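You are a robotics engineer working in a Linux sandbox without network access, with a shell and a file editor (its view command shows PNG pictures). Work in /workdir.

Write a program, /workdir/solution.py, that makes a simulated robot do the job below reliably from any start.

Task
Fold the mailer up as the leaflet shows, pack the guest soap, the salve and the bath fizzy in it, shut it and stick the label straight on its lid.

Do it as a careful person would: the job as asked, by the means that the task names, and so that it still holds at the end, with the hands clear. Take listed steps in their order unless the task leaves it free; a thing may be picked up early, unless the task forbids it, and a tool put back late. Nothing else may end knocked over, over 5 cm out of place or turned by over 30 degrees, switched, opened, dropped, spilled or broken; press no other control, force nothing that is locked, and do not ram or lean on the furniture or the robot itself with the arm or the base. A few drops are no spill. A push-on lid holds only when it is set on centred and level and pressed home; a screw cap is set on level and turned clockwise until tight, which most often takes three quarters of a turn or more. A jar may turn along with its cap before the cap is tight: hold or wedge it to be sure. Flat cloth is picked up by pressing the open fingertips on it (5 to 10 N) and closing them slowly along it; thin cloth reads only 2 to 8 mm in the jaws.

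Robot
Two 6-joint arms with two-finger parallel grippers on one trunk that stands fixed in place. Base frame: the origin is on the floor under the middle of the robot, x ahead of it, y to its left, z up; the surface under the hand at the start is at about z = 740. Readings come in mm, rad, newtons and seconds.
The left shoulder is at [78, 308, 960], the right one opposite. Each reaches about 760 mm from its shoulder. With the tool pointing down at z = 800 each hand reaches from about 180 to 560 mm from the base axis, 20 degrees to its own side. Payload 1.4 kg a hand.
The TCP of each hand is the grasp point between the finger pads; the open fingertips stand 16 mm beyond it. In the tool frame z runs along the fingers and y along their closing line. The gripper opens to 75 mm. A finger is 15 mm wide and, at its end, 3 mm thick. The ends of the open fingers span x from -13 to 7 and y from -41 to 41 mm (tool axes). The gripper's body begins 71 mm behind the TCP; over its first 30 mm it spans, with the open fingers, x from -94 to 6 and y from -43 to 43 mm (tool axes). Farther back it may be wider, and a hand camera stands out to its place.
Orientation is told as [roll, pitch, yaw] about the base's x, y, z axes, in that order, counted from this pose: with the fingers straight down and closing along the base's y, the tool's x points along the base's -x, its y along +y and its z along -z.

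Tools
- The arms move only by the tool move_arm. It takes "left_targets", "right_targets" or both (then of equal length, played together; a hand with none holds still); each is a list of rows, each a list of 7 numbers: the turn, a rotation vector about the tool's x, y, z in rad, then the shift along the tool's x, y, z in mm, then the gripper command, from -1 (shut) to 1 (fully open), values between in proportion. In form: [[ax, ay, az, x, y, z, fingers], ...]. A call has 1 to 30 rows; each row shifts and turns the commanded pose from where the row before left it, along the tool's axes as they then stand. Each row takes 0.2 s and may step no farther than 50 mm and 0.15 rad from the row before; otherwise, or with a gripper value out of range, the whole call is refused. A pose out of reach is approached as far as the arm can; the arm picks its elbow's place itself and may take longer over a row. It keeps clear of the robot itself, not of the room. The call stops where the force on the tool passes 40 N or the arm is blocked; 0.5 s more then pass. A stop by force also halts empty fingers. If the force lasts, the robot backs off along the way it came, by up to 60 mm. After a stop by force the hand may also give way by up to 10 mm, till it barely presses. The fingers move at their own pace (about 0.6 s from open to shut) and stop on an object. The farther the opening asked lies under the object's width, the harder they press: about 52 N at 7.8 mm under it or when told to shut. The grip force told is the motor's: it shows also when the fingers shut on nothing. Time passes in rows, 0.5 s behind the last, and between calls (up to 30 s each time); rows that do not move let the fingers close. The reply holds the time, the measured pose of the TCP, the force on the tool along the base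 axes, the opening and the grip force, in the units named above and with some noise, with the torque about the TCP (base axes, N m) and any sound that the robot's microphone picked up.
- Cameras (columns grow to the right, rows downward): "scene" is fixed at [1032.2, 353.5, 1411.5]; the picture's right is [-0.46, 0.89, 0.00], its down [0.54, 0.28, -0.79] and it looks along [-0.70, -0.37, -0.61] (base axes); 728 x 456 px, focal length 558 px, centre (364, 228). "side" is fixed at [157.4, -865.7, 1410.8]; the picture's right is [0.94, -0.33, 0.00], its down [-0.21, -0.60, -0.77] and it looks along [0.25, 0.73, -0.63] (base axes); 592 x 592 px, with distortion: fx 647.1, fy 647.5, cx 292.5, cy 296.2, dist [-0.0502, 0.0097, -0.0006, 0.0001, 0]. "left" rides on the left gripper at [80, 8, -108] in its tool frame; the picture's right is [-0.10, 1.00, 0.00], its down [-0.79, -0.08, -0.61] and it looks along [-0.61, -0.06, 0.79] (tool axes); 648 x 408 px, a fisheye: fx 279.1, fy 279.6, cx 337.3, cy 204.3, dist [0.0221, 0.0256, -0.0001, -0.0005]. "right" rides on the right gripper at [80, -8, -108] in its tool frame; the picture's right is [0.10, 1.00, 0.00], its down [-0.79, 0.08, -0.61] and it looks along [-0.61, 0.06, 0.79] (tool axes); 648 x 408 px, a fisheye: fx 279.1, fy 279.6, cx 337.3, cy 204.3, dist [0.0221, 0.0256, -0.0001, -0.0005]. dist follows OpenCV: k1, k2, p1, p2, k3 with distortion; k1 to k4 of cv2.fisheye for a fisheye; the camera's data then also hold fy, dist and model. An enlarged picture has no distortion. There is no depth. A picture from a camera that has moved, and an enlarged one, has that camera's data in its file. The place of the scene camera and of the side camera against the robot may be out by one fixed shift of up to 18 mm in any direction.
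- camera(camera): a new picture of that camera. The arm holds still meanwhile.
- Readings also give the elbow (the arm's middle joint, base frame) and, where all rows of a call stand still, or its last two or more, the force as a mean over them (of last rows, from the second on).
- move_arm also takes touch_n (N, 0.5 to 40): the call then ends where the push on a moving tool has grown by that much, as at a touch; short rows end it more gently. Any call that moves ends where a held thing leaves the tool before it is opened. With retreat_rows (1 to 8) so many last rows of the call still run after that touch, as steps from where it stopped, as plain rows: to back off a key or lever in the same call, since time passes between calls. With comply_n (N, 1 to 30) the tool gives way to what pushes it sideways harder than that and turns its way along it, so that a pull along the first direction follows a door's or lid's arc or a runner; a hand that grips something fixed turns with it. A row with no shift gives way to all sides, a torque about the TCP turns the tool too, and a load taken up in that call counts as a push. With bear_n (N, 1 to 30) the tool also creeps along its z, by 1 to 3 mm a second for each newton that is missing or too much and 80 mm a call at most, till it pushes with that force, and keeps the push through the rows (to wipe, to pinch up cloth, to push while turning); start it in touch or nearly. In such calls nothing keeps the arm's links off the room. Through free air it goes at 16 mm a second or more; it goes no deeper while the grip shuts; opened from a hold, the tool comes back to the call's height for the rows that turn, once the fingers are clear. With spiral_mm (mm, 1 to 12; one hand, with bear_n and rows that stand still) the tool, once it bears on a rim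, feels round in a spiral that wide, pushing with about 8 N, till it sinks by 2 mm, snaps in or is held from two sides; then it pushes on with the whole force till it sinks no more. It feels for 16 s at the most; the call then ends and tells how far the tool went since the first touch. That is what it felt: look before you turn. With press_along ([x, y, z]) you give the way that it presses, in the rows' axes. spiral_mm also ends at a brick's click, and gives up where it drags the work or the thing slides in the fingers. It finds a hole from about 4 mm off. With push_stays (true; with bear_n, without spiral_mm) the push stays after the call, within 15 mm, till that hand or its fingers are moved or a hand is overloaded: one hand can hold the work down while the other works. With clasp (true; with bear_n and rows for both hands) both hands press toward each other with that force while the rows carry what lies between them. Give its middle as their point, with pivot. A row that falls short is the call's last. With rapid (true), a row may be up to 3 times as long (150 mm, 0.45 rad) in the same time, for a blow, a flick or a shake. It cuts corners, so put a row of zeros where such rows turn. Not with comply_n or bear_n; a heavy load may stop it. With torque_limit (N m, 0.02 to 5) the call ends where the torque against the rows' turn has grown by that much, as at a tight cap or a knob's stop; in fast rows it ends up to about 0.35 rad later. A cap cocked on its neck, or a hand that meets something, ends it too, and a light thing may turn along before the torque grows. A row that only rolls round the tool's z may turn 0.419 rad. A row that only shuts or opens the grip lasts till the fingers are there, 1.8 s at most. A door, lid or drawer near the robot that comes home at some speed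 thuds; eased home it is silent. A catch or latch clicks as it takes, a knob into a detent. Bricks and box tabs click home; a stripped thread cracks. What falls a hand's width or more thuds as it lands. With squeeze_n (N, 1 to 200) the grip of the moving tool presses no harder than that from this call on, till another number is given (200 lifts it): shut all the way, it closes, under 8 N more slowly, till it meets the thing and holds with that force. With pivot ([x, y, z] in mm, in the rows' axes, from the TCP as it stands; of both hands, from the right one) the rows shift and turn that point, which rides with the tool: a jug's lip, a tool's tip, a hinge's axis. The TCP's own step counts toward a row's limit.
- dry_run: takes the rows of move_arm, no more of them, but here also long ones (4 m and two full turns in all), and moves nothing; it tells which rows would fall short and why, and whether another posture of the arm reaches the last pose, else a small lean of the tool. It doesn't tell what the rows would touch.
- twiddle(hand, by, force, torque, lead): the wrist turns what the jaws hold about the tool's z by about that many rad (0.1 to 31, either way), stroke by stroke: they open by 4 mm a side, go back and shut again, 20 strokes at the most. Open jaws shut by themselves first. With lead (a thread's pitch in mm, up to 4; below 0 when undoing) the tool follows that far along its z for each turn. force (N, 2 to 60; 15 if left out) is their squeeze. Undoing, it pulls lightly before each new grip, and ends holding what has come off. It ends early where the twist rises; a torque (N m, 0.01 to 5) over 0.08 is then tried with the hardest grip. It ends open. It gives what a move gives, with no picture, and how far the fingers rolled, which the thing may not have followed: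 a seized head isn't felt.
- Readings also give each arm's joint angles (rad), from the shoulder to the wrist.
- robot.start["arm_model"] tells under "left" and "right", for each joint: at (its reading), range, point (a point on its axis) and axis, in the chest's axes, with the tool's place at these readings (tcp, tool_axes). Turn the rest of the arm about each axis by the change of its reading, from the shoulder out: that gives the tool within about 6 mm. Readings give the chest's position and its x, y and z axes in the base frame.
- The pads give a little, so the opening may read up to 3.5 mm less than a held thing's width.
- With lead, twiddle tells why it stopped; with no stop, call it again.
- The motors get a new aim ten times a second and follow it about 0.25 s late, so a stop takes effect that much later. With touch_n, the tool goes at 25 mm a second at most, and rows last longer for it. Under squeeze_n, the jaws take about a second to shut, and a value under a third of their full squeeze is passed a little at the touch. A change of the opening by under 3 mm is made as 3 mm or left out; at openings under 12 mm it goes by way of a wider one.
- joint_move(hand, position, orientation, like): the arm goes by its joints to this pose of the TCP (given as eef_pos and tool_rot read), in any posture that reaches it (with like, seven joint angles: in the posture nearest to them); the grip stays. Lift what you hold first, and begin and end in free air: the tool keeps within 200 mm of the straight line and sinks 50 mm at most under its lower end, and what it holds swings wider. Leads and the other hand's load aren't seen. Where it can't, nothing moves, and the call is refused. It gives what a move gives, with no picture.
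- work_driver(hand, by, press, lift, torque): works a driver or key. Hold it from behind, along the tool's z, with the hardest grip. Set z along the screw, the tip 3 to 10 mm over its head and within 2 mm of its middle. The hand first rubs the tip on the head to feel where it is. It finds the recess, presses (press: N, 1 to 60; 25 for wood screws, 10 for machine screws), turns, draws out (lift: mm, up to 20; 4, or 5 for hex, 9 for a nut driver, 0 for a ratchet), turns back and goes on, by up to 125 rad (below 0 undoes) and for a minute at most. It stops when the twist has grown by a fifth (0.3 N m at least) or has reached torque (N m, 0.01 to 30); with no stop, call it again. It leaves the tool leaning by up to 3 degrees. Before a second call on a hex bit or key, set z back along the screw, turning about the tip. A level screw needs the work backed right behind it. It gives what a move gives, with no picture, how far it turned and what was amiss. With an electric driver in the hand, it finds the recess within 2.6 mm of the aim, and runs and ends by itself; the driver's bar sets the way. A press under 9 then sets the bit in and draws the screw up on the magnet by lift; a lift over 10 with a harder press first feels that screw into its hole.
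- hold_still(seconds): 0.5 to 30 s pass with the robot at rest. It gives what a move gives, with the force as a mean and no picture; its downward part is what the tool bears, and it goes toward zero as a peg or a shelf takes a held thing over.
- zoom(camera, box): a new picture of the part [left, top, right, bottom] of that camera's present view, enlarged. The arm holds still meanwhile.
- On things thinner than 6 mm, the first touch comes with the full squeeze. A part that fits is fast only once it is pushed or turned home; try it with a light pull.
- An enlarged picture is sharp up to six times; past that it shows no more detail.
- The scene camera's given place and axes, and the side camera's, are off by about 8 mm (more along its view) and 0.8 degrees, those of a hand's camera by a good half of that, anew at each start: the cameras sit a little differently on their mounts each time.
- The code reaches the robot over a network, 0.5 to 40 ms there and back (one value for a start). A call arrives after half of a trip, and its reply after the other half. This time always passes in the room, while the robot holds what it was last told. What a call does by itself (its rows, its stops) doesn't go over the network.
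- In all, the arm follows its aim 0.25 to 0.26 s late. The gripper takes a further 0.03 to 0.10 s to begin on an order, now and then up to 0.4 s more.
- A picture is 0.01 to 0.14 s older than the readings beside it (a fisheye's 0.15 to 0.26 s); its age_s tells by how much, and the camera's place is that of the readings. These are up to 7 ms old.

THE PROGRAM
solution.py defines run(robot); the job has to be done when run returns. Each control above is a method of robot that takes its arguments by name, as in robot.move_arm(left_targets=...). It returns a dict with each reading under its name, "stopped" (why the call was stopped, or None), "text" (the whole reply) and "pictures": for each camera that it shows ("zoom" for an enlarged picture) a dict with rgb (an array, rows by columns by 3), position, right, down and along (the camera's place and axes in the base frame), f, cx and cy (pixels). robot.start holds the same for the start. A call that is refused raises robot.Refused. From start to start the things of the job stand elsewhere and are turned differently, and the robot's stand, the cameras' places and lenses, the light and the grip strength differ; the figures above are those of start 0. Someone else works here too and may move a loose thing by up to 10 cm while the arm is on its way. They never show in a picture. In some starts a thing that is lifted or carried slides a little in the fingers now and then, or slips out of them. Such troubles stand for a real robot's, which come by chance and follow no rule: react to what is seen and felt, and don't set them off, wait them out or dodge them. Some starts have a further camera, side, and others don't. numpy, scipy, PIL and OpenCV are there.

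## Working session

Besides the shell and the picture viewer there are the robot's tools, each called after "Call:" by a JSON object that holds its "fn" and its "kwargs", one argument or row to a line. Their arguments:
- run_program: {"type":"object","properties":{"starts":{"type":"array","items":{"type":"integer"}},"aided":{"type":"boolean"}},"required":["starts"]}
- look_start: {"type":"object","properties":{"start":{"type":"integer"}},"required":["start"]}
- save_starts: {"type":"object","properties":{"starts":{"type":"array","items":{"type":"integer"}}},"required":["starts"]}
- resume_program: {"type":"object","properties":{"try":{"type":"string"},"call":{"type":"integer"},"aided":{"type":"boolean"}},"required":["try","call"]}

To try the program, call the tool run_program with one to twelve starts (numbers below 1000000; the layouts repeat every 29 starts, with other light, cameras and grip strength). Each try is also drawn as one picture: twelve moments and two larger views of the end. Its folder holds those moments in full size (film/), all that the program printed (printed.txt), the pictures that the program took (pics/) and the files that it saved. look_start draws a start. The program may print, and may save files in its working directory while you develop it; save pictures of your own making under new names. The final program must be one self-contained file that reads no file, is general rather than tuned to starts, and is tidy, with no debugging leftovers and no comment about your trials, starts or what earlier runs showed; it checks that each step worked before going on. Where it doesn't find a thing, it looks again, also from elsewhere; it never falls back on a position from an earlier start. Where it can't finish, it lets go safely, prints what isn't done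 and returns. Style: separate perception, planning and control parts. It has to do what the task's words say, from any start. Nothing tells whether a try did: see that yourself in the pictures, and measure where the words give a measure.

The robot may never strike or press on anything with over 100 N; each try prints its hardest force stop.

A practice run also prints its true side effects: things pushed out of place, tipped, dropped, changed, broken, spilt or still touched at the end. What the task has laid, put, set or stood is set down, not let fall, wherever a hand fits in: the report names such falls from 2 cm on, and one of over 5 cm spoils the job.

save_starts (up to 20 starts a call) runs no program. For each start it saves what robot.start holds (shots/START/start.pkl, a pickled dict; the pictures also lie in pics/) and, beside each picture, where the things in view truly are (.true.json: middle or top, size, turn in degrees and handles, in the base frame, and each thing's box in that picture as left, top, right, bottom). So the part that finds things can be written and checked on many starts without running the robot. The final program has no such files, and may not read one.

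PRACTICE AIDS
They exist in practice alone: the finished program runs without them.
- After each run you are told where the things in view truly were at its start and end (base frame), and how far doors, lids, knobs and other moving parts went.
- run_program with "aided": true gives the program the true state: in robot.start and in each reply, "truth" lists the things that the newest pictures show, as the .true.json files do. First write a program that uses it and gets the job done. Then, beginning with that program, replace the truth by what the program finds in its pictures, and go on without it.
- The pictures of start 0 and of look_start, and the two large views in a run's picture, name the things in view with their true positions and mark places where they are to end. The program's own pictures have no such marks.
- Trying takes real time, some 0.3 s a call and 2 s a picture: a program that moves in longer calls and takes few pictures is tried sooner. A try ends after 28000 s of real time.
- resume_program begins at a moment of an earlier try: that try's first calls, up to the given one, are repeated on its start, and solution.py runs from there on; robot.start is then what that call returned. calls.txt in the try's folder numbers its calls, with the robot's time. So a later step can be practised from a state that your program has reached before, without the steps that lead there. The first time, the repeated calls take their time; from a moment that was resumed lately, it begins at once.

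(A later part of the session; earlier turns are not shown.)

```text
truly, at the start (base frame, mm): mailer middle [437.0, -54.0, 741.0], turned -107.0 degrees; guest soap middle [399.0, 266.0, 757.0], turned 135.0 degrees; mailer inside top [441.0, -55.0, 743.0], turned -107.0 degrees; salve middle [473.0, 288.0, 756.0], turned 127.0 degrees; bath fizzy middle [464.0, 368.0, 756.0], turned -48.0 degrees; label middle [568.0, -396.0, 815.0], turned -124.0 degrees; mailer right front ear middle [323.0, -145.0, 741.0], turned to -0.0 degrees (shut 90.0, open 0.0); mailer front wall middle [356.0, -29.0, 741.0], turned to 0.0 degrees (shut 90.0, open 0.0); mailer right outer wall middle [401.0, -176.0, 741.0], turned to -0.0 degrees (shut 90.0, open 0.0); mailer right wall top middle [392.0, -207.0, 741.0], turned to 0.0 degrees (shut 90.0, open 0.0); mailer right inner wall middle [383.0, -237.0, 741.0], turned to 0.0 degrees (shut 90.0, open 0.0); mailer left front ear middle [391.0, 85.0, 741.0], turned to -0.0 degrees (shut 90.0, open 0.0); mailer right back ear middle [484.0, -193.0, 741.0], turned to 0.0 degrees (shut 90.0, open 0.0); mailer back wall middle [520.0, -78.0, 741.0], turned to -0.0 degrees (shut 90.0, open 0.0); mailer left outer wall middle [474.0, 68.0, 741.0], turned to -0.0 degrees (shut 90.0, open 0.0); mailer left wall top middle [483.0, 99.0, 741.0], turned to 0.0 degrees (shut 90.0, open 0.0)
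truly, at the end (base frame, mm): mailer middle [383.0, -6.0, 741.0], turned -89.0 degrees; label middle [381.0, -27.0, 799.0], turned -89.0 degrees; gift order tray middle [440.0, 303.0, 747.0], turned 132.0 degrees; mailer right wall top middle [384.0, -101.0, 800.0], turned to 80.4 degrees (shut 90.0, open 0.0); mailer left wall top middle [381.0, 89.0, 800.0], turned to 81.0 degrees (shut 90.0, open 0.0); mailer right outer wall middle [384.0, -105.0, 771.0], turned to 89.6 degrees (shut 90.0, open 0.0); mailer right inner wall middle [384.0, -98.0, 772.0], turned to 98.8 degrees (shut 90.0, open 0.0); mailer right lid wing middle [384.0, -93.0, 776.0], turned to 90.5 degrees (shut 90.0, open 0.0); mailer left outer wall middle [381.0, 92.0, 771.0], turned to 89.6 degrees (shut 90.0, open 0.0); mailer left inner wall middle [381.0, 85.0, 772.0], turned to 98.2 degrees (shut 90.0, open 0.0); mailer left lid wing middle [381.0, 81.0, 776.0], turned to 89.0 degrees (shut 90.0, open 0.0); mailer left back ear middle [412.0, 90.0, 769.0], turned to 89.5 degrees (shut 90.0, open 0.0); body lotion bottle middle [249.0, 616.0, 842.0], turned 0.0 degrees; body lotion bottle middle [367.0, 614.0, 842.0], turned 1.0 degrees; body wash bottle middle [249.0, 617.0, 1155.0], turned 3.0 degrees; mailer lid middle [383.0, -6.0, 797.0], turned to 91.1 degrees (shut 90.0, open 0.0)
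truly, parts that move: mailer right front ear turns from 90 (shut) to 0 (open) degrees: -0 at the start, -0 to 155.9 on the way, 89.5 at the end; mailer front wall turns from 90 (shut) to 0 (open) degrees: 0 at the start, 0 to 96.9 on the way, 89.2 at the end; mailer right outer wall turns from 90 (shut) to 0 (open) degrees: -0 at the start, -4.6 to 90.4 on the way, 89.6 at the end; mailer right wall top turns from 90 (shut) to 0 (open) degrees: 0 at the start, -1.5 to 97.5 on the way, 80.4 at the end; mailer right inner wall turns from 90 (shut) to 0 (open) degrees: 0 at the start, -0.9 to 109.5 on the way, 98.8 at the end; mailer left front ear turns from 90 (shut) to 0 (open) degrees: -0 at the start, -0 to 141.5 on the way, 89.5 at the end; mailer right back ear turns from 90 (shut) to 0 (open) degrees: 0 at the start, 0 to 134.1 on the way, 89.5 at the end; mailer back wall turns from 90 (shut) to 0 (open) degrees: -0 at the start, -0 to 91.3 on the way, 91.3 at the end

start 326: the program ran to its end; ended at 953 s after 615 calls; force stops 0; side effects: none; picture: runs/122_start326/film.png
truly, at the start (base frame, mm): mailer middle [421.0, -43.0, 741.0], turned -95.0 degrees; guest soap middle [693.0, 312.0, 757.0], turned -30.0 degrees; mailer inside top [425.0, -43.0, 743.0], turned -95.0 degrees; salve middle [627.0, 271.0, 756.0], turned -38.0 degrees; bath fizzy middle [657.0, 195.0, 756.0], turned 147.0 degrees; label middle [602.0, -473.0, 815.0], turned -65.0 degrees; body wash bottle middle [299.0, 617.0, 1155.0], turned 3.0 degrees; body wash bottle middle [183.0, 619.0, 1155.0], turned 0.0 degrees; body wash bottle middle [241.0, 663.0, 1155.0], turned 1.0 degrees; body lotion bottle middle [299.0, 616.0, 842.0], turned 0.0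 degrees; body wash bottle middle [418.0, 618.0, 1155.0], turned -3.0 degrees; body wash bottle middle [359.0, 663.0, 1155.0], turned -1.0 degrees; body lotion bottle middle [182.0, 611.0, 842.0], turned 1.0 degrees; mailer right front ear middle [328.0, -155.0, 741.0], turned to -0.0 degrees (shut 90.0, open 0.0); mailer front wall middle [336.0, -36.0, 741.0], turned to 0.0 degrees (shut 90.0, open 0.0); body lotion bottle middle [360.0, 656.0, 842.0], turned 7.0 degrees
truly, at the end (base frame, mm): mailer middle [389.0, 14.0, 741.0], turned -92.0 degrees; label middle [392.0, -7.0, 799.0], turned -91.0 degrees; mailer left wall top middle [392.0, 109.0, 800.0], turned to 80.6 degrees (shut 90.0, open 0.0); mailer right wall top middle [386.0, -81.0, 800.0], turned to 81.1 degrees (shut 90.0, open 0.0); mailer left outer wall middle [392.0, 112.0, 771.0], turned to 89.6 degrees (shut 90.0, open 0.0); mailer left inner wall middle [392.0, 105.0, 772.0], turned to 98.6 degrees (shut 90.0, open 0.0); mailer left lid wing middle [392.0, 101.0, 776.0], turned to 90.1 degrees (shut 90.0, open 0.0); mailer right front ear middle [354.0, -80.0, 770.0], turned to 89.5 degrees (shut 90.0, open 0.0); mailer right outer wall middle [386.0, -85.0, 771.0], turned to 89.6 degrees (shut 90.0, open 0.0); mailer right inner wall middle [386.0, -77.0, 772.0], turned to 98.1 degrees (shut 90.0, open 0.0); mailer right lid wing middle [387.0, -73.0, 776.0], turned to 91.3 degrees (shut 90.0, open 0.0); body lotion bottle middle [299.0, 616.0, 842.0], turned 0.0 degrees; body wash bottle middle [299.0, 617.0, 1155.0], turned 3.0 degrees; body lotion bottle middle [182.0, 611.0, 842.0], turned 1.0 degrees; mailer lid middle [390.0, 14.0, 797.0], turned to 91.1 degrees (shut 90.0, open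 0.0); mailer front wall middle [332.0, 16.0, 770.0], turned to 89.1 degrees (shut 90.0, open 0.0)
truly, parts that move: mailer right front ear turns from 90 (shut) to 0 (open) degrees: -0 at the start, -0 to 159.5 on the way, 89.5 at the end; mailer front wall turns from 90 (shut) to 0 (open) degrees: 0 at the start, 0 to 96.7 on the way, 89.1 at the end; mailer right inner wall turns from 90 (shut) to 0 (open) degrees: 0 at the start, -1.1 to 110.1 on the way, 98.1 at the end; mailer right wall top turns from 90 (shut) to 0 (open) degrees: 0 at the start, -1.7 to 98 on the way, 81.1 at the end; mailer right outer wall turns from 90 (shut) to 0 (open) degrees: -0 at the start, -5.9 to 90.4 on the way, 89.6 at the end; mailer left inner wall turns from 90 (shut) to 0 (open) degrees: 0 at the start, -0.6 to 110.5 on the way, 98.6 at the end; mailer left front ear turns from 90 (shut) to 0 (open) degrees: -0 at the start, -0.1 to 142.3 on the way, 89.5 at the end; mailer left wall top turns from 90 (shut) to 0 (open) degrees: 0 at the start, -1 to 99 on the way, 80.6 at the end

start 328: the program ran to its end; ended at 950 s after 648 calls; force stops 0; side effects: none; picture: runs/122_start328/film.png
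truly, at the start (base frame, mm): mailer middle [259.0, -78.0, 741.0], turned -107.0 degrees; guest soap middle [397.0, 395.0, 757.0], turned 7.0 degrees; mailer inside top [263.0, -79.0, 743.0], turned -107.0 degrees; salve middle [369.0, 323.0, 756.0], turned -1.0 degrees; bath fizzy middle [438.0, 281.0, 756.0], turned -176.0 degrees; label middle [341.0, -442.0, 815.0], turned -103.0 degrees; mailer back wall middle [341.0, -104.0, 741.0], turned to -0.0 degrees (shut 90.0, open 0.0); mailer lid middle [421.0, -129.0, 741.0], turned to -0.0 degrees (shut 90.0, open 0.0); mailer left back ear middle [375.0, 11.0, 741.0], turned to 0.0 degrees (shut 90.0, open 0.0); mailer right back ear middle [304.0, -217.0, 741.0], turned to 0.0 degrees (shut 90.0, open 0.0); mailer left outer wall middle [298.0, 44.0, 741.0], turned to -0.0 degrees (shut 90.0, open 0.0); mailer right outer wall middle [221.0, -199.0, 741.0], turned to -0.0 degrees (shut 90.0, open 0.0); mailer front wall middle [178.0, -52.0, 741.0], turned to 0.0 degrees (shut 90.0, open 0.0); mailer left lid wing middle [454.0, -26.0, 741.0], turned to 0.0 degrees (shut 90.0, open 0.0); mailer right lid wing middle [389.0, -232.0, 741.0], turned to 0.0 degrees (shut 90.0, open 0.0); mailer left wall top middle [307.0, 75.0, 741.0], turned to 0.0 degrees (shut 90.0, open 0.0)
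truly, at the end (base frame, mm): mailer middle [380.0, -5.0, 741.0], turned -92.0 degrees; label middle [377.0, -27.0, 799.0], turned -92.0 degrees; label feeder middle [378.0, -450.0, 777.0], turned -103.0 degrees; gift order tray middle [401.0, 340.0, 747.0], turned 4.0 degrees; mailer right wall top middle [376.0, -100.0, 800.0], turned to 81.2 degrees (shut 90.0, open 0.0); mailer left wall top middle [383.0, 90.0, 800.0], turned to 88.7 degrees (shut 90.0, open 0.0); mailer right outer wall middle [376.0, -104.0, 771.0], turned to 89.6 degrees (shut 90.0, open 0.0); mailer right inner wall middle [376.0, -97.0, 772.0], turned to 98.0 degrees (shut 90.0, open 0.0); mailer right lid wing middle [377.0, -92.0, 776.0], turned to 90.1 degrees (shut 90.0, open 0.0); mailer left outer wall middle [383.0, 93.0, 771.0], turned to 89.5 degrees (shut 90.0, open 0.0); mailer right back ear middle [407.0, -101.0, 769.0], turned to 89.5 degrees (shut 90.0, open 0.0); mailer left inner wall middle [383.0, 86.0, 771.0], turned to 90.5 degrees (shut 90.0, open 0.0); mailer left lid wing middle [383.0, 82.0, 776.0], turned to 89.4 degrees (shut 90.0, open 0.0); mailer left back ear middle [414.0, 89.0, 769.0], turned to 89.5 degrees (shut 90.0, open 0.0); body lotion bottle middle [267.0, 614.0, 842.0], turned 1.0 degrees; body wash bottle middle [268.0, 618.0, 1155.0], turned -3.0 degrees
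truly, parts that move: mailer back wall turns from 90 (shut) to 0 (open) degrees: -0 at the start, -0.1 to 91.3 on the way, 91.3 at the end; mailer lid turns from 90 (shut) to 0 (open) degrees: -0 at the start, -0.7 to 91.1 on the way, 91.1 at the end; mailer left back ear turns from 90 (shut) to 0 (open) degrees: 0 at the start, 0 to 133.5 on the way, 89.5 at the end; mailer right back ear turns from 90 (shut) to 0 (open) degrees: 0 at the start, 0 to 135.8 on the way, 89.5 at the end; mailer left outer wall turns from 90 (shut) to 0 (open) degrees: -0 at the start, -6.3 to 90.4 on the way, 89.5 at the end; mailer right outer wall turns from 90 (shut) to 0 (open) degrees: -0 at the start, -5.1 to 90.4 on the way, 89.6 at the end; mailer front wall turns from 90 (shut) to 0 (open) degrees: 0 at the start, 0 to 97.1 on the way, 89.1 at the end; mailer left lid wing turns from 90 (shut) to 0 (open) degrees: 0 at the start, 0 to 161.9 on the way, 89.4 at the end
```

```bash
cd /workdir && cp tmp/solution_117.py solution.py; ./sum.sh 122 | cut -c1-260
```

```text
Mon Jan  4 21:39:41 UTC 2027
320 MISHAP shut_lid the finger has slipped off the tuck
321 MISHAP shut_lid a flap is in the tuck's way
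323 MISHAP shut_lid the finger has slipped off the tuck
213 [21.  -2.4  1. ]  264 [23.  0. -1.]  315 [21.   0.4  0. ]  318 [23.1 -1.2 -0. ]  319 [22.1 -3.6  0. ]  320 [23.   1.2  0. ]  321 [23.  -1.2  0. ]  323 [20.9  2.5 -1. ]  324 [21.  -2.4  0. ]  326 [20.9  3.7  1. ]  328 [22.1 -2.2 -0. ]  336 [20.4  0.1 -0. ] 
```

```bash
cd /workdir
grep -a -l INJECTED runs/122*/log.txt; cat runs/122*/printed.txt | sort | uniq -c; ./lg.sh 122 321 shut_lid press_lid_home | cut -c1-130 | head -14; grep -a "!!" runs/122*/log.txt | grep -av "heard\|left the tool" | sed 's/runs.122_start//; s/.log.txt//' | cut -c1-170 | head -12; ./py tmp/b3.py 122 122 | tail -14
```

```text
runs/122_start320/log.txt
runs/122_start321/log.txt
runs/122_start323/log.txt
runs/122_start328/log.txt
===== shut_lid call 579
INJECTED tuck
#586   observe roll_tuck_in right 388,-74,-83 moved 2,0,0  ERR 2.2,1.8,-0.6 
#587 roll_tuck_in R(38,54,146) F(1,-9,22) g52.0 | lf=87 tuck=114 lid=1 | off 1,-2,4 z7 tilt7
    tuck_stands_up False
    held_off 12.1
#591 roll_tuck_in R(40,54,243) F(0,1,-3) g42.2 | lf=91 tuck=54 lid=-5 | off -3,-5,0
MISHAP shut_lid a flap is in the tuck's way
#591 at L(-88,32,101) F(1,0,1) g2.0 R(40,54,243) F(0,1,-3) g42.2 | off -3,-5,0
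#596 let_go R(51,32,311) F(0,-3,-5) g62.1 | off -3,-5,0
#597 let_go L(-88,-17,141) F(2,3,-4) g26.2 | lid=0 | off -3,-5,0
#604   observe  None 385,-74,-84 moved 0,-3,0 lid=2 tuck=78(54)   1.0s
----- shut_lid again
#612 pinch_flap R(87,30,100) F(1,-3,2) g2.0 | rf=87 
```

```bash
cd /workdir && python build.py && cp solution.py tmp/solution_123.py && cat > tmp/unused.py <<'E'
import ast,collections,re
s=open('/workdir/solution.py').read(); t=ast.parse(s)
used=collections.Counter()
for n in ast.walk(t):
    if isinstance(n,ast.Name) and isinstance(n.ctx,ast.Load): used[n.id]+=1
    if isinstance(n,ast.Attribute) and isinstance(n.ctx,ast.Load): used[n.attr]+=1
for n in ast.walk(t):
    if isinstance(n,(ast.FunctionDef,ast.ClassDef)) and not used[n.name] and not n.name.startswith('__'): print('def',n.name)
    if isinstance(n,ast.Attribute) and isinstance(n.ctx,ast.Store) and not used[n.attr]: print('attr',n.attr)
    if isinstance(n,(ast.Import,ast.ImportFrom)):
        for a in n.names:
            if not used[a.asname or a.name]: print('import',a.name)
    if isinstance(n,ast.FunctionDef):
        L={m.id for m in ast.walk(n) if isinstance(m,ast.Name) and isinstance(m.ctx,ast.Load)}
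        S={m.id for m in ast.walk(n) if isinstance(m,ast.Name) and isinstance(m.ctx,ast.Store)}|{a.arg for a in n.args.args}
        if S-L-{'_','self'}: print('local',n.name,S-L-{'_','self'})
for n in t.body:
    if isinstance(n,ast.Assign):
        for m in ast.walk(n.targets[0]):
            if isinstance(m,ast.Name) and not used[m.id]: print('const',m.id)
import builtins
D=set(dir(builtins))|{m.id for m in ast.walk(t) if isinstance(m,ast.Name) and isinstance(m.ctx,ast.Store)}|{m.arg for m in ast.walk(t) if isinstance(m,ast.arg)}|{m.name for m in ast.walk(t) if isinstance(m,(ast.FunctionDef,ast.ClassDef))}|{a.asname or a.name for m in ast.walk(t) if isinstance(m,(ast.Import,ast.ImportFrom)) for a in m.names}
print('undefined',{m.id for m in ast.walk(t) if isinstance(m,ast.Name)}-D, 'longest',max(map(len,s.split('\n'))), 'lines',s.count('\n'), 'blank runs',len(re.findall(r'\n{4,}',s)))
E
python tmp/unused.py; grep -n "print(\|open(\|truth\|pickle\|TODO" solution.py | cut -c1-140; head -8 solution.py; grep -n "^# [A-Z]" solution.py | cut -c1-120
```

```text
def run
def on_level
local merit {'pitch'}
undefined {'refusal'} longest 144 lines 2698 blank runs 0
215:# The arms: kinematics, and what lies between their readings and the truth
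1041:        """Balls round an arm that the other one has to keep off, both in truth and by the readings."""
1046:        in_truth = np.minimum(self.clearance(balls[:, :3]), balls[:, 2] - TABLE_Z) - balls[:, 3]
1047:        return min(in_truth.min(), from_body(balls + (*self.misread[hand], 0)))
2696:        print("Done.")
2698:        print(f"Stopped because {trouble}. Not done: {', '.join(undone)}.")
"""Fold a gift mailer, pack it, shut it and label it.

Lengths are in mm.  A pose is a 4 x 4 matrix.  A hand's pose is that of its fingertips, with the
tool's axes.  The box frame lies on the table under the middle of the mailer's bottom, with X to
the right and Y towards the lid.
"""
import contextlib
import copy
47:# Geometry
141:# The mailer: its panels as they lie in the flat blank
215:# The arms: kinematics, and what lies between their readings and the truth
391:# Perception
395:# Hues, as 100 times the logarithms of red and of blue over green.
650:# For each thing: its colours and those round it, its rims, and the steps by which it may be `moved`.
863:# Planning
1098:# The strokes below are laid out in the box frame for the right hand; `for_hand` mirrors them.
1729:# Control
2058:# The job
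```

```bash
cd /workdir && grep -n "on_level" -A6 src/*.py | cut -c1-150; grep -ln on_level exp/dev.py vw.py; grep -n "def merit" -A7 src/46_goods.py | cut -c1-150; awk 'length>130 {print FILENAME": "FNR": "$0}' src/*.py; grep -n "^# [A-Z]" -B1 -A1 solution.py | sed -n 1,14p
```

```text
src/30_view.py:55:    def on_level(self, pixels, z):
src/30_view.py-56-        """Where the rays through these pixels meet the level plane at height z."""
src/30_view.py-57-        rays = self.local_rays(pixels) @ self.pose[:3, :3].T
src/30_view.py-58-        return self.pose[:3, 3] + rays * ((z - self.pose[2, 3]) / np.minimum(rays[:, 2:], -0.02))
src/30_view.py-59-
src/30_view.py-60-    def shows(self, pixels, border=3):
src/30_view.py-61-        inside = ((pixels >= border) & (pixels < self.size - border)).all(-1)
src/34_folded.py: 114:                                        for (pixels, scale), target, edge, weight in zip(self.project(x, edges), targets, edges, weights)] + [x])
46-# ======================================================================================
47:# Geometry
48-# ======================================================================================
--
140-# ======================================================================================
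141:# The mailer: its panels as they lie in the flat blank
142-# ======================================================================================
--
214-# ======================================================================================
215:# The arms: kinematics, and what lies between their readings and the truth
216-# ======================================================================================
--
390-# ======================================================================================
391:# Perception
```

```bash
cd /workdir && cat > tmp/e.py <<'E'
from rep import *
cut('src/30_view.py','    def on_level(','    def shows(','')
rep('src/34_folded.py','''                return np.concatenate([((pixels - target) * edge[2]).sum(1) * scale * weight / tolerance ** 0.5
                                       for (pixels, scale), target, edge, weight in zip(self.project(x, edges), targets, edges, weights)] + [x])
''','''                matches = zip(self.project(x, edges), targets, edges, weights)
                return np.concatenate([((pixels - target) * edge[2]).sum(1) * scale * weight / tolerance ** 0.5
                                       for (pixels, scale), target, edge, weight in matches] + [x])
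''')
rep('src/42_room.py','in_truth','from_room','both in truth and by the readings','both where it is and where it is read to be')
rep('src/20_arm.py','what lies between their readings and the truth','how far their readings are out')
rep('src/00_head.py','''label it.

Lengths''','''label it.

Perception finds things in pictures, planning lays out strokes and places without moving anything,
control plays them on the robot, and the job strings these together and checks each step.

Lengths''')
E
PYTHONPATH=. python tmp/e.py; python - <<'E'
import ast
s=open('/workdir/solution.py').read()
for n in ast.walk(ast.parse(s)):
    if isinstance(n,ast.FunctionDef) and n.name=='merit' and 'pitch' in ast.get_source_segment(s,n): print(n.lineno,ast.get_source_segment(s,n))
E
```

```text
929 def merit(choice):
        back, turn, pitch = choice
        tip = tip_for(*choice)
        off_axis = np.degrees(np.arccos(unit(apply(inverse(tip), point) - CAMERA_FROM_TIP) @ (-0.3, 0, 0.95)))
        return 3 * min(room.space(hand, tip, obstacles), 25) - back / 10 - abs(turn) / 10 - max(off_axis - 8, 0)
```

```bash
cd /workdir && sed -i 's/        back, turn, pitch = choice/        back, turn, _ = choice/' src/40_plan.py && python build.py && cp solution.py tmp/solution_123.py && python tmp/unused.py && python -c "import solution; print('ok')"
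```

```text
def run
undefined {'refusal'} longest 130 lines 2697 blank runs 0
ok
```

Call:
{"fn": "run_program", "kwargs": {
  "starts": [354,356,359,360,361,362,363,364,366,367,368,369],
  "aided": false
}}

```text
start 354: the program ran to its end; ended at 452 s after 296 calls; force stops 0; side effects: none; picture: runs/123_start354/film.png
truly, at the start (base frame, mm): mailer middle [226.0, -90.0, 741.0], turned -100.0 degrees; guest soap middle [347.0, 340.0, 757.0], turned 126.0 degrees; mailer inside top [230.0, -91.0, 743.0], turned -100.0 degrees; salve middle [423.0, 350.0, 756.0], turned 118.0 degrees; bath fizzy middle [427.0, 431.0, 756.0], turned -57.0 degrees; label middle [388.0, -433.0, 815.0], turned -60.0 degrees; body wash bottle middle [218.0, 668.0, 1155.0], turned -3.0 degrees; mailer back wall middle [311.0, -105.0, 741.0], turned to -0.0 degrees (shut 90.0, open 0.0); mailer lid middle [393.0, -119.0, 741.0], turned to -0.0 degrees (shut 90.0, open 0.0); mailer left back ear middle [330.0, 13.0, 741.0], turned to 0.0 degrees (shut 90.0, open 0.0); mailer left lid wing middle [413.0, -13.0, 741.0], turned to 0.0 degrees (shut 90.0, open 0.0); body wash bottle middle [335.0, 672.0, 1155.0], turned 0.0 degrees; body wash bottle middle [99.0, 667.0, 1155.0], turned 3.0 degrees; mailer left outer wall middle [248.0, 35.0, 741.0], turned to -0.0 degrees (shut 90.0, open 0.0); body wash bottle middle [276.0, 713.0, 1155.0], turned 7.0 degrees; body wash bottle middle [159.0, 713.0, 1155.0], turned -1.0 degrees
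truly, at the end (base frame, mm): mailer middle [384.0, 88.0, 782.0], turned -81.0 degrees; guest soap middle [346.0, 341.0, 757.0], turned 126.0 degrees; mailer inside top [388.0, 89.0, 781.0], turned -81.0 degrees; salve middle [423.0, 351.0, 756.0], turned 118.0 degrees; bath fizzy middle [427.0, 432.0, 756.0], turned -57.0 degrees; label middle [388.0, -433.0, 815.0], turned -60.0 degrees; mailer left front ear middle [309.0, 195.0, 845.0], turned to 0.7 degrees (shut 90.0, open 0.0); mailer left inner wall middle [354.0, 277.0, 789.0], turned to 0.6 degrees (shut 90.0, open 0.0); mailer left wall top middle [359.0, 246.0, 787.0], turned to 0.4 degrees (shut 90.0, open 0.0); mailer left outer wall middle [364.0, 214.0, 786.0], turned to 0.5 degrees (shut 90.0, open 0.0); label feeder middle [421.0, -414.0, 777.0], turned -60.0 degrees; gift order tray middle [392.0, 371.0, 747.0], turned 122.0 degrees; mailer front wall middle [328.0, 77.0, 843.0], turned to 24.3 degrees (shut 90.0, open 0.0); mailer left back ear middle [435.0, 219.0, 750.0], turned to 0.5 degrees (shut 90.0, open 0.0); mailer right front ear middle [347.0, -41.0, 838.0], turned to 0.0 degrees (shut 90.0, open 0.0); mailer right inner wall middle [415.0, -101.0, 776.0], turned to 0.1 degrees (shut 90.0, open 0.0)
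truly, parts that move: mailer back wall turns from 90 (shut) to 0 (open) degrees: -0 at the start, -0 to 75.4 on the way, 40.4 at the end; mailer lid turns from 90 (shut) to 0 (open) degrees: -0 at the start, -1.6 to 5 on the way, 1.1 at the end; mailer left back ear turns from 90 (shut) to 0 (open) degrees: 0 at the start, 0 to 0.5 on the way, 0.5 at the end; mailer left lid wing turns from 90 (shut) to 0 (open) degrees: 0 at the start, 0 to 1.2 on the way, 1.2 at the end; mailer left outer wall turns from 90 (shut) to 0 (open) degrees: -0 at the start, -0 to 1.5 on the way, 0.5 at the end; mailer right back ear turns from 90 (shut) to 0 (open) degrees: 0 at the start, 0 to 0 on the way, 0 at the end; mailer right inner wall turns from 90 (shut) to 0 (open) degrees: 0 at the start, 0 to 0.1 on the way, 0.1 at the end; mailer right wall top turns from 90 (shut) to 0 (open) degrees: 0 at the start, -0.1 to 0 on the way, -0 at the end
Stopped because the mailer doesn't look as it should. Not done: raise its front and back walls, fold its ears and right side, fold its left side, pack the goods, fold the lid's flaps, shut the lid, stick the label on, get the label straight.

start 356: the program ran to its end; ended at 994 s after 674 calls; force stops 0; side effects: none; picture: runs/123_start356/film.png
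truly, at the start (base frame, mm): mailer middle [267.0, -109.0, 741.0], turned -61.0 degrees; guest soap middle [313.0, 368.0, 757.0], turned 83.0 degrees; mailer inside top [270.0, -107.0, 743.0], turned -61.0 degrees; salve middle [376.0, 323.0, 756.0], turned 75.0 degrees; bath fizzy middle [434.0, 380.0, 756.0], turned -100.0 degrees; label middle [429.0, -409.0, 815.0], turned -63.0 degrees; mailer left lid wing middle [364.0, 68.0, 741.0], turned to 0.0 degrees (shut 90.0, open 0.0); mailer back wall middle [342.0, -68.0, 741.0], turned to -0.0 degrees (shut 90.0, open 0.0); mailer left outer wall middle [206.0, 3.0, 741.0], turned to -0.0 degrees (shut 90.0, open 0.0); mailer left back ear middle [283.0, 36.0, 741.0], turned to 0.0 degrees (shut 90.0, open 0.0); gift order tray middle [367.0, 358.0, 747.0], turned 80.0 degrees; mailer left wall top middle [190.0, 31.0, 741.0], turned to 0.0 degrees (shut 90.0, open 0.0); mailer front wall middle [192.0, -150.0, 741.0], turned to 0.0 degrees (shut 90.0, open 0.0); mailer left front ear middle [136.0, -45.0, 741.0], turned to -0.0 degrees (shut 90.0, open 0.0); mailer left inner wall middle [175.0, 59.0, 741.0], turned to 0.0 degrees (shut 90.0, open 0.0); mailer lid middle [416.0, -28.0, 741.0], turned to -0.0 degrees (shut 90.0, open 0.0)
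truly, at the end (base frame, mm): mailer middle [397.0, 4.0, 741.0], turned -82.0 degrees; label middle [399.0, -14.0, 799.0], turned -81.0 degrees; gift order tray middle [368.0, 359.0, 747.0], turned 80.0 degrees; label feeder middle [463.0, -391.0, 777.0], turned -63.0 degrees; mailer left wall top middle [384.0, 98.0, 800.0], turned to 81.2 degrees (shut 90.0, open 0.0); mailer right wall top middle [410.0, -90.0, 800.0], turned to 81.8 degrees (shut 90.0, open 0.0); mailer left front ear middle [352.0, 94.0, 769.0], turned to 89.5 degrees (shut 90.0, open 0.0); mailer left outer wall middle [383.0, 102.0, 771.0], turned to 89.6 degrees (shut 90.0, open 0.0); mailer right front ear middle [378.0, -94.0, 769.0], turned to 89.5 degrees (shut 90.0, open 0.0); mailer left inner wall middle [384.0, 95.0, 772.0], turned to 98.0 degrees (shut 90.0, open 0.0); mailer left lid wing middle [385.0, 91.0, 776.0], turned to 89.3 degrees (shut 90.0, open 0.0); mailer right outer wall middle [410.0, -93.0, 771.0], turned to 89.6 degrees (shut 90.0, open 0.0); mailer right inner wall middle [409.0, -86.0, 772.0], turned to 97.4 degrees (shut 90.0, open 0.0); mailer right lid wing middle [409.0, -81.0, 776.0], turned to 91.4 degrees (shut 90.0, open 0.0); mailer front wall middle [340.0, -4.0, 770.0], turned to 89.3 degrees (shut 90.0, open 0.0); mailer lid middle [397.0, 4.0, 797.0], turned to 91.3 degrees (shut 90.0, open 0.0)
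truly, parts that move: mailer left lid wing turns from 90 (shut) to 0 (open) degrees: 0 at the start, 0 to 167.4 on the way, 89.3 at the end; mailer back wall turns from 90 (shut) to 0 (open) degrees: -0 at the start, -0 to 91.3 on the way, 91.1 at the end; mailer left outer wall turns from 90 (shut) to 0 (open) degrees: -0 at the start, -4.6 to 90.3 on the way, 89.6 at the end; mailer left back ear turns from 90 (shut) to 0 (open) degrees: 0 at the start, -0.4 to 130.2 on the way, 89.5 at the end; mailer left wall top turns from 90 (shut) to 0 (open) degrees: 0 at the start, -1.5 to 98.9 on the way, 81.2 at the end; mailer front wall turns from 90 (shut) to 0 (open) degrees: 0 at the start, 0 to 98.1 on the way, 89.3 at the end; mailer left front ear turns from 90 (shut) to 0 (open) degrees: -0 at the start, -0 to 140.9 on the way, 89.5 at the end; mailer left inner wall turns from 90 (shut) to 0 (open) degrees: 0 at the start, -1 to 109.5 on the way, 98 at the end
Done.

start 359: the program ran to its end; ended at 969 s after 647 calls; force stops 0; side effects: none; picture: runs/123_start359/film.png
truly, at the start (base frame, mm): mailer middle [260.0, -120.0, 741.0], turned -80.0 degrees; guest soap middle [545.0, 230.0, 757.0], turned -123.0 degrees; mailer inside top [264.0, -120.0, 743.0], turned -80.0 degrees; salve middle [508.0, 298.0, 756.0], turned -131.0 degrees; bath fizzy middle [431.0, 272.0, 756.0], turned 54.0 degrees; label middle [358.0, -508.0, 815.0], turned -59.0 degrees; mailer left back ear middle [323.0, 12.0, 741.0], turned to 0.0 degrees (shut 90.0, open 0.0); mailer left inner wall middle [228.0, 69.0, 741.0], turned to 0.0 degrees (shut 90.0, open 0.0); mailer left wall top middle [234.0, 37.0, 741.0], turned to 0.0 degrees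 (shut 90.0, open 0.0); mailer back wall middle [345.0, -106.0, 741.0], turned to -0.0 degrees (shut 90.0, open 0.0); mailer left outer wall middle [239.0, 5.0, 741.0], turned to -0.0 degrees (shut 90.0, open 0.0); mailer left lid wing middle [410.0, 15.0, 741.0], turned to 0.0 degrees (shut 90.0, open 0.0); mailer right back ear middle [363.0, -224.0, 741.0], turned to 0.0 degrees (shut 90.0, open 0.0); mailer lid middle [427.0, -92.0, 741.0], turned to -0.0 degrees (shut 90.0, open 0.0); mailer right outer wall middle [281.0, -246.0, 741.0], turned to -0.0 degrees (shut 90.0, open 0.0); mailer front wall middle [176.0, -135.0, 741.0], turned to 0.0 degrees (shut 90.0, open 0.0)
truly, at the end (base frame, mm): mailer middle [417.0, 10.0, 741.0], turned -80.0 degrees; label middle [419.0, -12.0, 799.0], turned -80.0 degrees; label feeder middle [391.0, -489.0, 777.0], turned -59.0 degrees; mailer left wall top middle [400.0, 104.0, 800.0], turned to 80.6 degrees (shut 90.0, open 0.0); mailer left outer wall middle [400.0, 107.0, 771.0], turned to 89.6 degrees (shut 90.0, open 0.0); mailer left inner wall middle [401.0, 100.0, 772.0], turned to 98.6 degrees (shut 90.0, open 0.0); mailer left lid wing middle [402.0, 96.0, 776.0], turned to 90.4 degrees (shut 90.0, open 0.0); gift order tray middle [501.0, 263.0, 747.0], turned -126.0 degrees; mailer right wall top middle [433.0, -84.0, 800.0], turned to 81.3 degrees (shut 90.0, open 0.0); mailer right front ear middle [402.0, -89.0, 769.0], turned to 89.5 degrees (shut 90.0, open 0.0); mailer right outer wall middle [434.0, -87.0, 771.0], turned to 89.6 degrees (shut 90.0, open 0.0); mailer right inner wall middle [433.0, -80.0, 772.0], turned to 97.9 degrees (shut 90.0, open 0.0); mailer right lid wing middle [432.0,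 -75.0, 776.0], turned to 90.9 degrees (shut 90.0, open 0.0); body lotion bottle middle [267.0, 614.0, 842.0], turned 1.0 degrees; body wash bottle middle [268.0, 618.0, 1155.0], turned -3.0 degrees; body lotion bottle middle [384.0, 611.0, 842.0], turned -2.0 degrees
truly, parts that move: mailer left back ear turns from 90 (shut) to 0 (open) degrees: 0 at the start, 0 to 127.1 on the way, 89.5 at the end; mailer left inner wall turns from 90 (shut) to 0 (open) degrees: 0 at the start, -1.7 to 110.2 on the way, 98.6 at the end; mailer left wall top turns from 90 (shut) to 0 (open) degrees: 0 at the start, -2.3 to 97.8 on the way, 80.6 at the end; mailer back wall turns from 90 (shut) to 0 (open) degrees: -0 at the start, -0 to 91.3 on the way, 91 at the end; mailer left outer wall turns from 90 (shut) to 0 (open) degrees: -0 at the start, -6.5 to 90.4 on the way, 89.6 at the end; mailer left lid wing turns from 90 (shut) to 0 (open) degrees: 0 at the start, 0 to 164.3 on the way, 90.4 at the end; mailer right back ear turns from 90 (shut) to 0 (open) degrees: 0 at the start, 0 to 138.8 on the way, 89.5 at the end; mailer lid turns from 90 (shut) to 0 (open) degrees: -0 at the start, -0.5 to 91.5 on the way, 91.4 at the end
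Done.

start 360: the program ran to its end; ended at 950 s after 648 calls; force stops 0; side effects: none; picture: runs/123_start360/film.png
truly, at the start (base frame, mm): mailer middle [384.0, -6.0, 741.0], turned -85.0 degrees; guest soap middle [316.0, 333.0, 757.0], turned 109.0 degrees; mailer inside top [388.0, -5.0, 743.0], turned -85.0 degrees; salve middle [393.0, 321.0, 756.0], turned 101.0 degrees; bath fizzy middle [419.0, 397.0, 756.0], turned -74.0 degrees; label middle [420.0, -360.0, 815.0], turned -58.0 degrees; mailer front wall middle [299.0, -13.0, 741.0], turned to 0.0 degrees (shut 90.0, open 0.0); mailer left inner wall middle [367.0, 185.0, 741.0], turned to 0.0 degrees (shut 90.0, open 0.0); mailer left wall top middle [370.0, 154.0, 741.0], turned to 0.0 degrees (shut 90.0, open 0.0); mailer left outer wall middle [373.0, 121.0, 741.0], turned to -0.0 degrees (shut 90.0, open 0.0); mailer right front ear middle [310.0, -132.0, 741.0], turned to -0.0 degrees (shut 90.0, open 0.0); mailer left front ear middle [289.0, 106.0, 741.0], turned to -0.0 degrees (shut 90.0, open 0.0); gift order tray middle [369.0, 348.0, 747.0], turned 106.0 degrees; mailer left back ear middle [457.0, 121.0, 741.0], turned to 0.0 degrees (shut 90.0, open 0.0); mailer right outer wall middle [395.0, -133.0, 741.0], turned to -0.0 degrees (shut 90.0, open 0.0); mailer right wall top middle [398.0, -165.0, 741.0], turned to 0.0 degrees (shut 90.0, open 0.0)
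truly, at the end (base frame, mm): mailer middle [396.0, 1.0, 741.0], turned -89.0 degrees; label middle [396.0, -20.0, 799.0], turned -89.0 degrees; gift order tray middle [369.0, 348.0, 747.0], turned 106.0 degrees; label feeder middle [452.0, -340.0, 777.0], turned -58.0 degrees; mailer left wall top middle [394.0, 96.0, 800.0], turned to 80.4 degrees (shut 90.0, open 0.0); mailer right wall top middle [399.0, -94.0, 800.0], turned to 81.8 degrees (shut 90.0, open 0.0); mailer left front ear middle [362.0, 96.0, 770.0], turned to 89.5 degrees (shut 90.0, open 0.0); mailer left outer wall middle [394.0, 100.0, 771.0], turned to 89.6 degrees (shut 90.0, open 0.0); mailer right front ear middle [367.0, -95.0, 770.0], turned to 89.5 degrees (shut 90.0, open 0.0); mailer left inner wall middle [394.0, 93.0, 772.0], turned to 98.8 degrees (shut 90.0, open 0.0); mailer left lid wing middle [394.0, 88.0, 776.0], turned to 89.8 degrees (shut 90.0, open 0.0); mailer right outer wall middle [399.0, -97.0, 771.0], turned to 89.6 degrees (shut 90.0, open 0.0); mailer right inner wall middle [399.0, -90.0, 772.0], turned to 97.5 degrees (shut 90.0, open 0.0); mailer right lid wing middle [399.0, -85.0, 776.0], turned to 90.6 degrees (shut 90.0, open 0.0); mailer lid middle [397.0, 1.0, 797.0], turned to 91.2 degrees (shut 90.0, open 0.0); mailer front wall middle [339.0, 0.0, 770.0], turned to 89.2 degrees (shut 90.0, open 0.0)
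truly, parts that move: mailer front wall turns from 90 (shut) to 0 (open) degrees: 0 at the start, 0 to 97.1 on the way, 89.2 at the end; mailer left inner wall turns from 90 (shut) to 0 (open) degrees: 0 at the start, -1 to 101.2 on the way, 98.8 at the end; mailer left wall top turns from 90 (shut) to 0 (open) degrees: 0 at the start, -1.5 to 99.3 on the way, 80.4 at the end; mailer left outer wall turns from 90 (shut) to 0 (open) degrees: -0 at the start, -4.3 to 90.4 on the way, 89.6 at the end; mailer right front ear turns from 90 (shut) to 0 (open) degrees: -0 at the start, -0 to 154.2 on the way, 89.5 at the end; mailer left front ear turns from 90 (shut) to 0 (open) degrees: -0 at the start, -1.9 to 139.1 on the way, 89.5 at the end; mailer left back ear turns from 90 (shut) to 0 (open) degrees: 0 at the start, -1.2 to 133.6 on the way, 89.5 at the end; mailer right outer wall turns from 90 (shut) to 0 (open) degrees: -0 at the start, -4.6 to 90.4 on the way, 89.6 at the end
Done.

start 361: the program ran to its end; ended at 1015 s after 674 calls; force stops 0; side effects: none; picture: runs/123_start361/film.png
truly, at the start (base frame, mm): mailer middle [273.0, -20.0, 741.0], turned -124.0 degrees; guest soap middle [457.0, 297.0, 757.0], turned 126.0 degrees; mailer inside top [276.0, -23.0, 743.0], turned -124.0 degrees; salve middle [534.0, 308.0, 756.0], turned 118.0 degrees; bath fizzy middle [537.0, 389.0, 756.0], turned -57.0 degrees; label middle [356.0, -433.0, 815.0], turned -94.0 degrees; mailer back wall middle [344.0, -68.0, 741.0], turned to -0.0 degrees (shut 90.0, open 0.0); body wash bottle middle [268.0, 668.0, 1155.0], turned -3.0 degrees; mailer right back ear middle [275.0, -167.0, 741.0], turned to 0.0 degrees (shut 90.0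, open 0.0); mailer lid middle [413.0, -115.0, 741.0], turned to -0.0 degrees (shut 90.0, open 0.0); mailer right lid wing middle [353.0, -205.0, 741.0], turned to 0.0 degrees (shut 90.0, open 0.0); mailer right outer wall middle [201.0, -126.0, 741.0], turned to -0.0 degrees (shut 90.0, open 0.0); mailer right wall top middle [183.0, -153.0, 741.0], turned to 0.0 degrees (shut 90.0, open 0.0); mailer left back ear middle [409.0, 32.0, 741.0], turned to 0.0 degrees (shut 90.0, open 0.0); body lotion bottle middle [267.0, 664.0, 842.0], turned 1.0 degrees; mailer front wall middle [202.0, 27.0, 741.0], turned to 0.0 degrees (shut 90.0, open 0.0)
truly, at the end (base frame, mm): mailer middle [397.0, -5.0, 741.0], turned -85.0 degrees; label middle [401.0, -28.0, 799.0], turned -85.0 degrees; label feeder middle [394.0, -436.0, 777.0], turned -94.0 degrees; mailer right wall top middle [406.0, -100.0, 800.0], turned to 81.0 degrees (shut 90.0, open 0.0); mailer left wall top middle [389.0, 90.0, 800.0], turned to 80.5 degrees (shut 90.0, open 0.0); gift order tray middle [503.0, 328.0, 747.0], turned 123.0 degrees; mailer left front ear middle [357.0, 87.0, 769.0], turned to 89.5 degrees (shut 90.0, open 0.0); mailer right outer wall middle [406.0, -103.0, 771.0], turned to 89.6 degrees (shut 90.0, open 0.0); mailer left outer wall middle [389.0, 93.0, 771.0], turned to 89.6 degrees (shut 90.0, open 0.0); mailer right inner wall middle [405.0, -96.0, 772.0], turned to 98.3 degrees (shut 90.0, open 0.0); mailer right lid wing middle [405.0, -91.0, 776.0], turned to 91.1 degrees (shut 90.0, open 0.0); mailer left inner wall middle [389.0, 86.0, 772.0], turned to 98.7 degrees (shut 90.0, open 0.0); mailer left lid wing middle [390.0, 81.0, 776.0], turned to 90.5 degrees (shut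 90.0, open 0.0); mailer front wall middle [341.0, -10.0, 770.0], turned to 89.4 degrees (shut 90.0, open 0.0); mailer tuck flap middle [344.0, -10.0, 769.0], turned to 88.2 degrees (shut 90.0, open 0.0); mailer lid middle [398.0, -5.0, 797.0], turned to 91.4 degrees (shut 90.0, open 0.0)
truly, parts that move: mailer back wall turns from 90 (shut) to 0 (open) degrees: -0 at the start, -0 to 93.1 on the way, 91 at the end; mailer right back ear turns from 90 (shut) to 0 (open) degrees: 0 at the start, 0 to 132.2 on the way, 89.5 at the end; mailer lid turns from 90 (shut) to 0 (open) degrees: -0 at the start, -1.2 to 91.5 on the way, 91.4 at the end; mailer right lid wing turns from 90 (shut) to 0 (open) degrees: 0 at the start, -13.5 to 159.4 on the way, 91.1 at the end; mailer right outer wall turns from 90 (shut) to 0 (open) degrees: -0 at the start, -4.6 to 90.4 on the way, 89.6 at the end; mailer right wall top turns from 90 (shut) to 0 (open) degrees: 0 at the start, -1.2 to 99.1 on the way, 81 at the end; mailer left back ear turns from 90 (shut) to 0 (open) degrees: 0 at the start, 0 to 128.8 on the way, 89.5 at the end; mailer front wall turns from 90 (shut) to 0 (open) degrees: 0 at the start, 0 to 98 on the way, 89.4 at the end
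Done.

start 362: the program ran to its end; ended at 901 s after 609 calls; force stops 0; side effects: none; picture: runs/123_start362/film.png
truly, at the start (base frame, mm): mailer middle [417.0, -109.0, 741.0], turned -101.0 degrees; guest soap middle [441.0, 313.0, 757.0], turned 26.0 degrees; mailer inside top [421.0, -110.0, 743.0], turned -101.0 degrees; salve middle [438.0, 236.0, 756.0], turned 18.0 degrees; bath fizzy middle [517.0, 218.0, 756.0], turned -157.0 degrees; label middle [548.0, -496.0, 815.0], turned -74.0 degrees; body wash bottle middle [299.0, 617.0, 1155.0], turned 3.0 degrees; mailer right front ear middle [312.0, -211.0, 741.0], turned to -0.0 degrees (shut 90.0, open 0.0); mailer right outer wall middle [393.0, -235.0, 741.0], turned to -0.0 degrees (shut 90.0, open 0.0); body wash bottle middle [183.0, 619.0, 1155.0], turned 0.0 degrees; mailer front wall middle [333.0, -93.0, 741.0], turned to 0.0 degrees (shut 90.0, open 0.0); mailer right wall top middle [387.0, -266.0, 741.0], turned to 0.0 degrees (shut 90.0, open 0.0); body wash bottle middle [241.0, 663.0, 1155.0], turned 1.0 degrees; mailer right inner wall middle [381.0, -298.0, 741.0], turned to 0.0 degrees (shut 90.0, open 0.0); body lotion bottle middle [299.0, 616.0, 842.0], turned 0.0 degrees; mailer right back ear middle [477.0, -243.0, 741.0], turned to 0.0 degrees (shut 90.0, open 0.0)
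truly, at the end (base frame, mm): mailer middle [382.0, -9.0, 741.0], turned -91.0 degrees; label middle [383.0, -32.0, 799.0], turned -92.0 degrees; mailer right wall top middle [380.0, -104.0, 800.0], turned to 80.9 degrees (shut 90.0, open 0.0); gift order tray middle [463.0, 262.0, 747.0], turned 23.0 degrees; mailer right front ear middle [348.0, -103.0, 770.0], turned to 89.5 degrees (shut 90.0, open 0.0); mailer right outer wall middle [380.0, -107.0, 771.0], turned to 89.6 degrees (shut 90.0, open 0.0); mailer left wall top middle [385.0, 87.0, 800.0], turned to 80.7 degrees (shut 90.0, open 0.0); mailer right inner wall middle [380.0, -100.0, 772.0], turned to 98.3 degrees (shut 90.0, open 0.0); mailer right lid wing middle [380.0, -95.0, 776.0], turned to 91.5 degrees (shut 90.0, open 0.0); mailer left front ear middle [353.0, 87.0, 770.0], turned to 89.5 degrees (shut 90.0, open 0.0); mailer left outer wall middle [385.0, 90.0, 771.0], turned to 89.6 degrees (shut 90.0, open 0.0); mailer left inner wall middle [385.0, 83.0, 772.0], turned to 98.5 degrees (shut 90.0, open 0.0); mailer left lid wing middle [385.0, 79.0, 776.0], turned to 89.2 degrees (shut 90.0, open 0.0); body lotion bottle middle [299.0, 616.0, 842.0], turned 0.0 degrees; body lotion bottle middle [182.0, 611.0, 842.0], turned 1.0 degrees; mailer lid middle [383.0, -9.0, 797.0], turned to 91.1 degrees (shut 90.0, open 0.0)
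truly, parts that move: mailer right front ear turns from 90 (shut) to 0 (open) degrees: -0 at the start, -0 to 167.1 on the way, 89.5 at the end; mailer right outer wall turns from 90 (shut) to 0 (open) degrees: -0 at the start, -6.5 to 90.4 on the way, 89.6 at the end; mailer front wall turns from 90 (shut) to 0 (open) degrees: 0 at the start, 0 to 98.9 on the way, 89.1 at the end; mailer right wall top turns from 90 (shut) to 0 (open) degrees: 0 at the start, -1.9 to 98.9 on the way, 80.9 at the end; mailer right inner wall turns from 90 (shut) to 0 (open) degrees: 0 at the start, -1.3 to 109.4 on the way, 98.3 at the end; mailer right back ear turns from 90 (shut) to 0 (open) degrees: 0 at the start, 0 to 139.8 on the way, 89.5 at the end; mailer right lid wing turns from 90 (shut) to 0 (open) degrees: 0 at the start, -13.5 to 164 on the way, 91.5 at the end; mailer left front ear turns from 90 (shut) to 0 (open) degrees: -0 at the start, -0.3 to 144.1 on the way, 89.5 at the end
Done.

start 363: the program ran to its end; ended at 1015 s after 655 calls; force stops 0; side effects: none; picture: runs/123_start363/film.png
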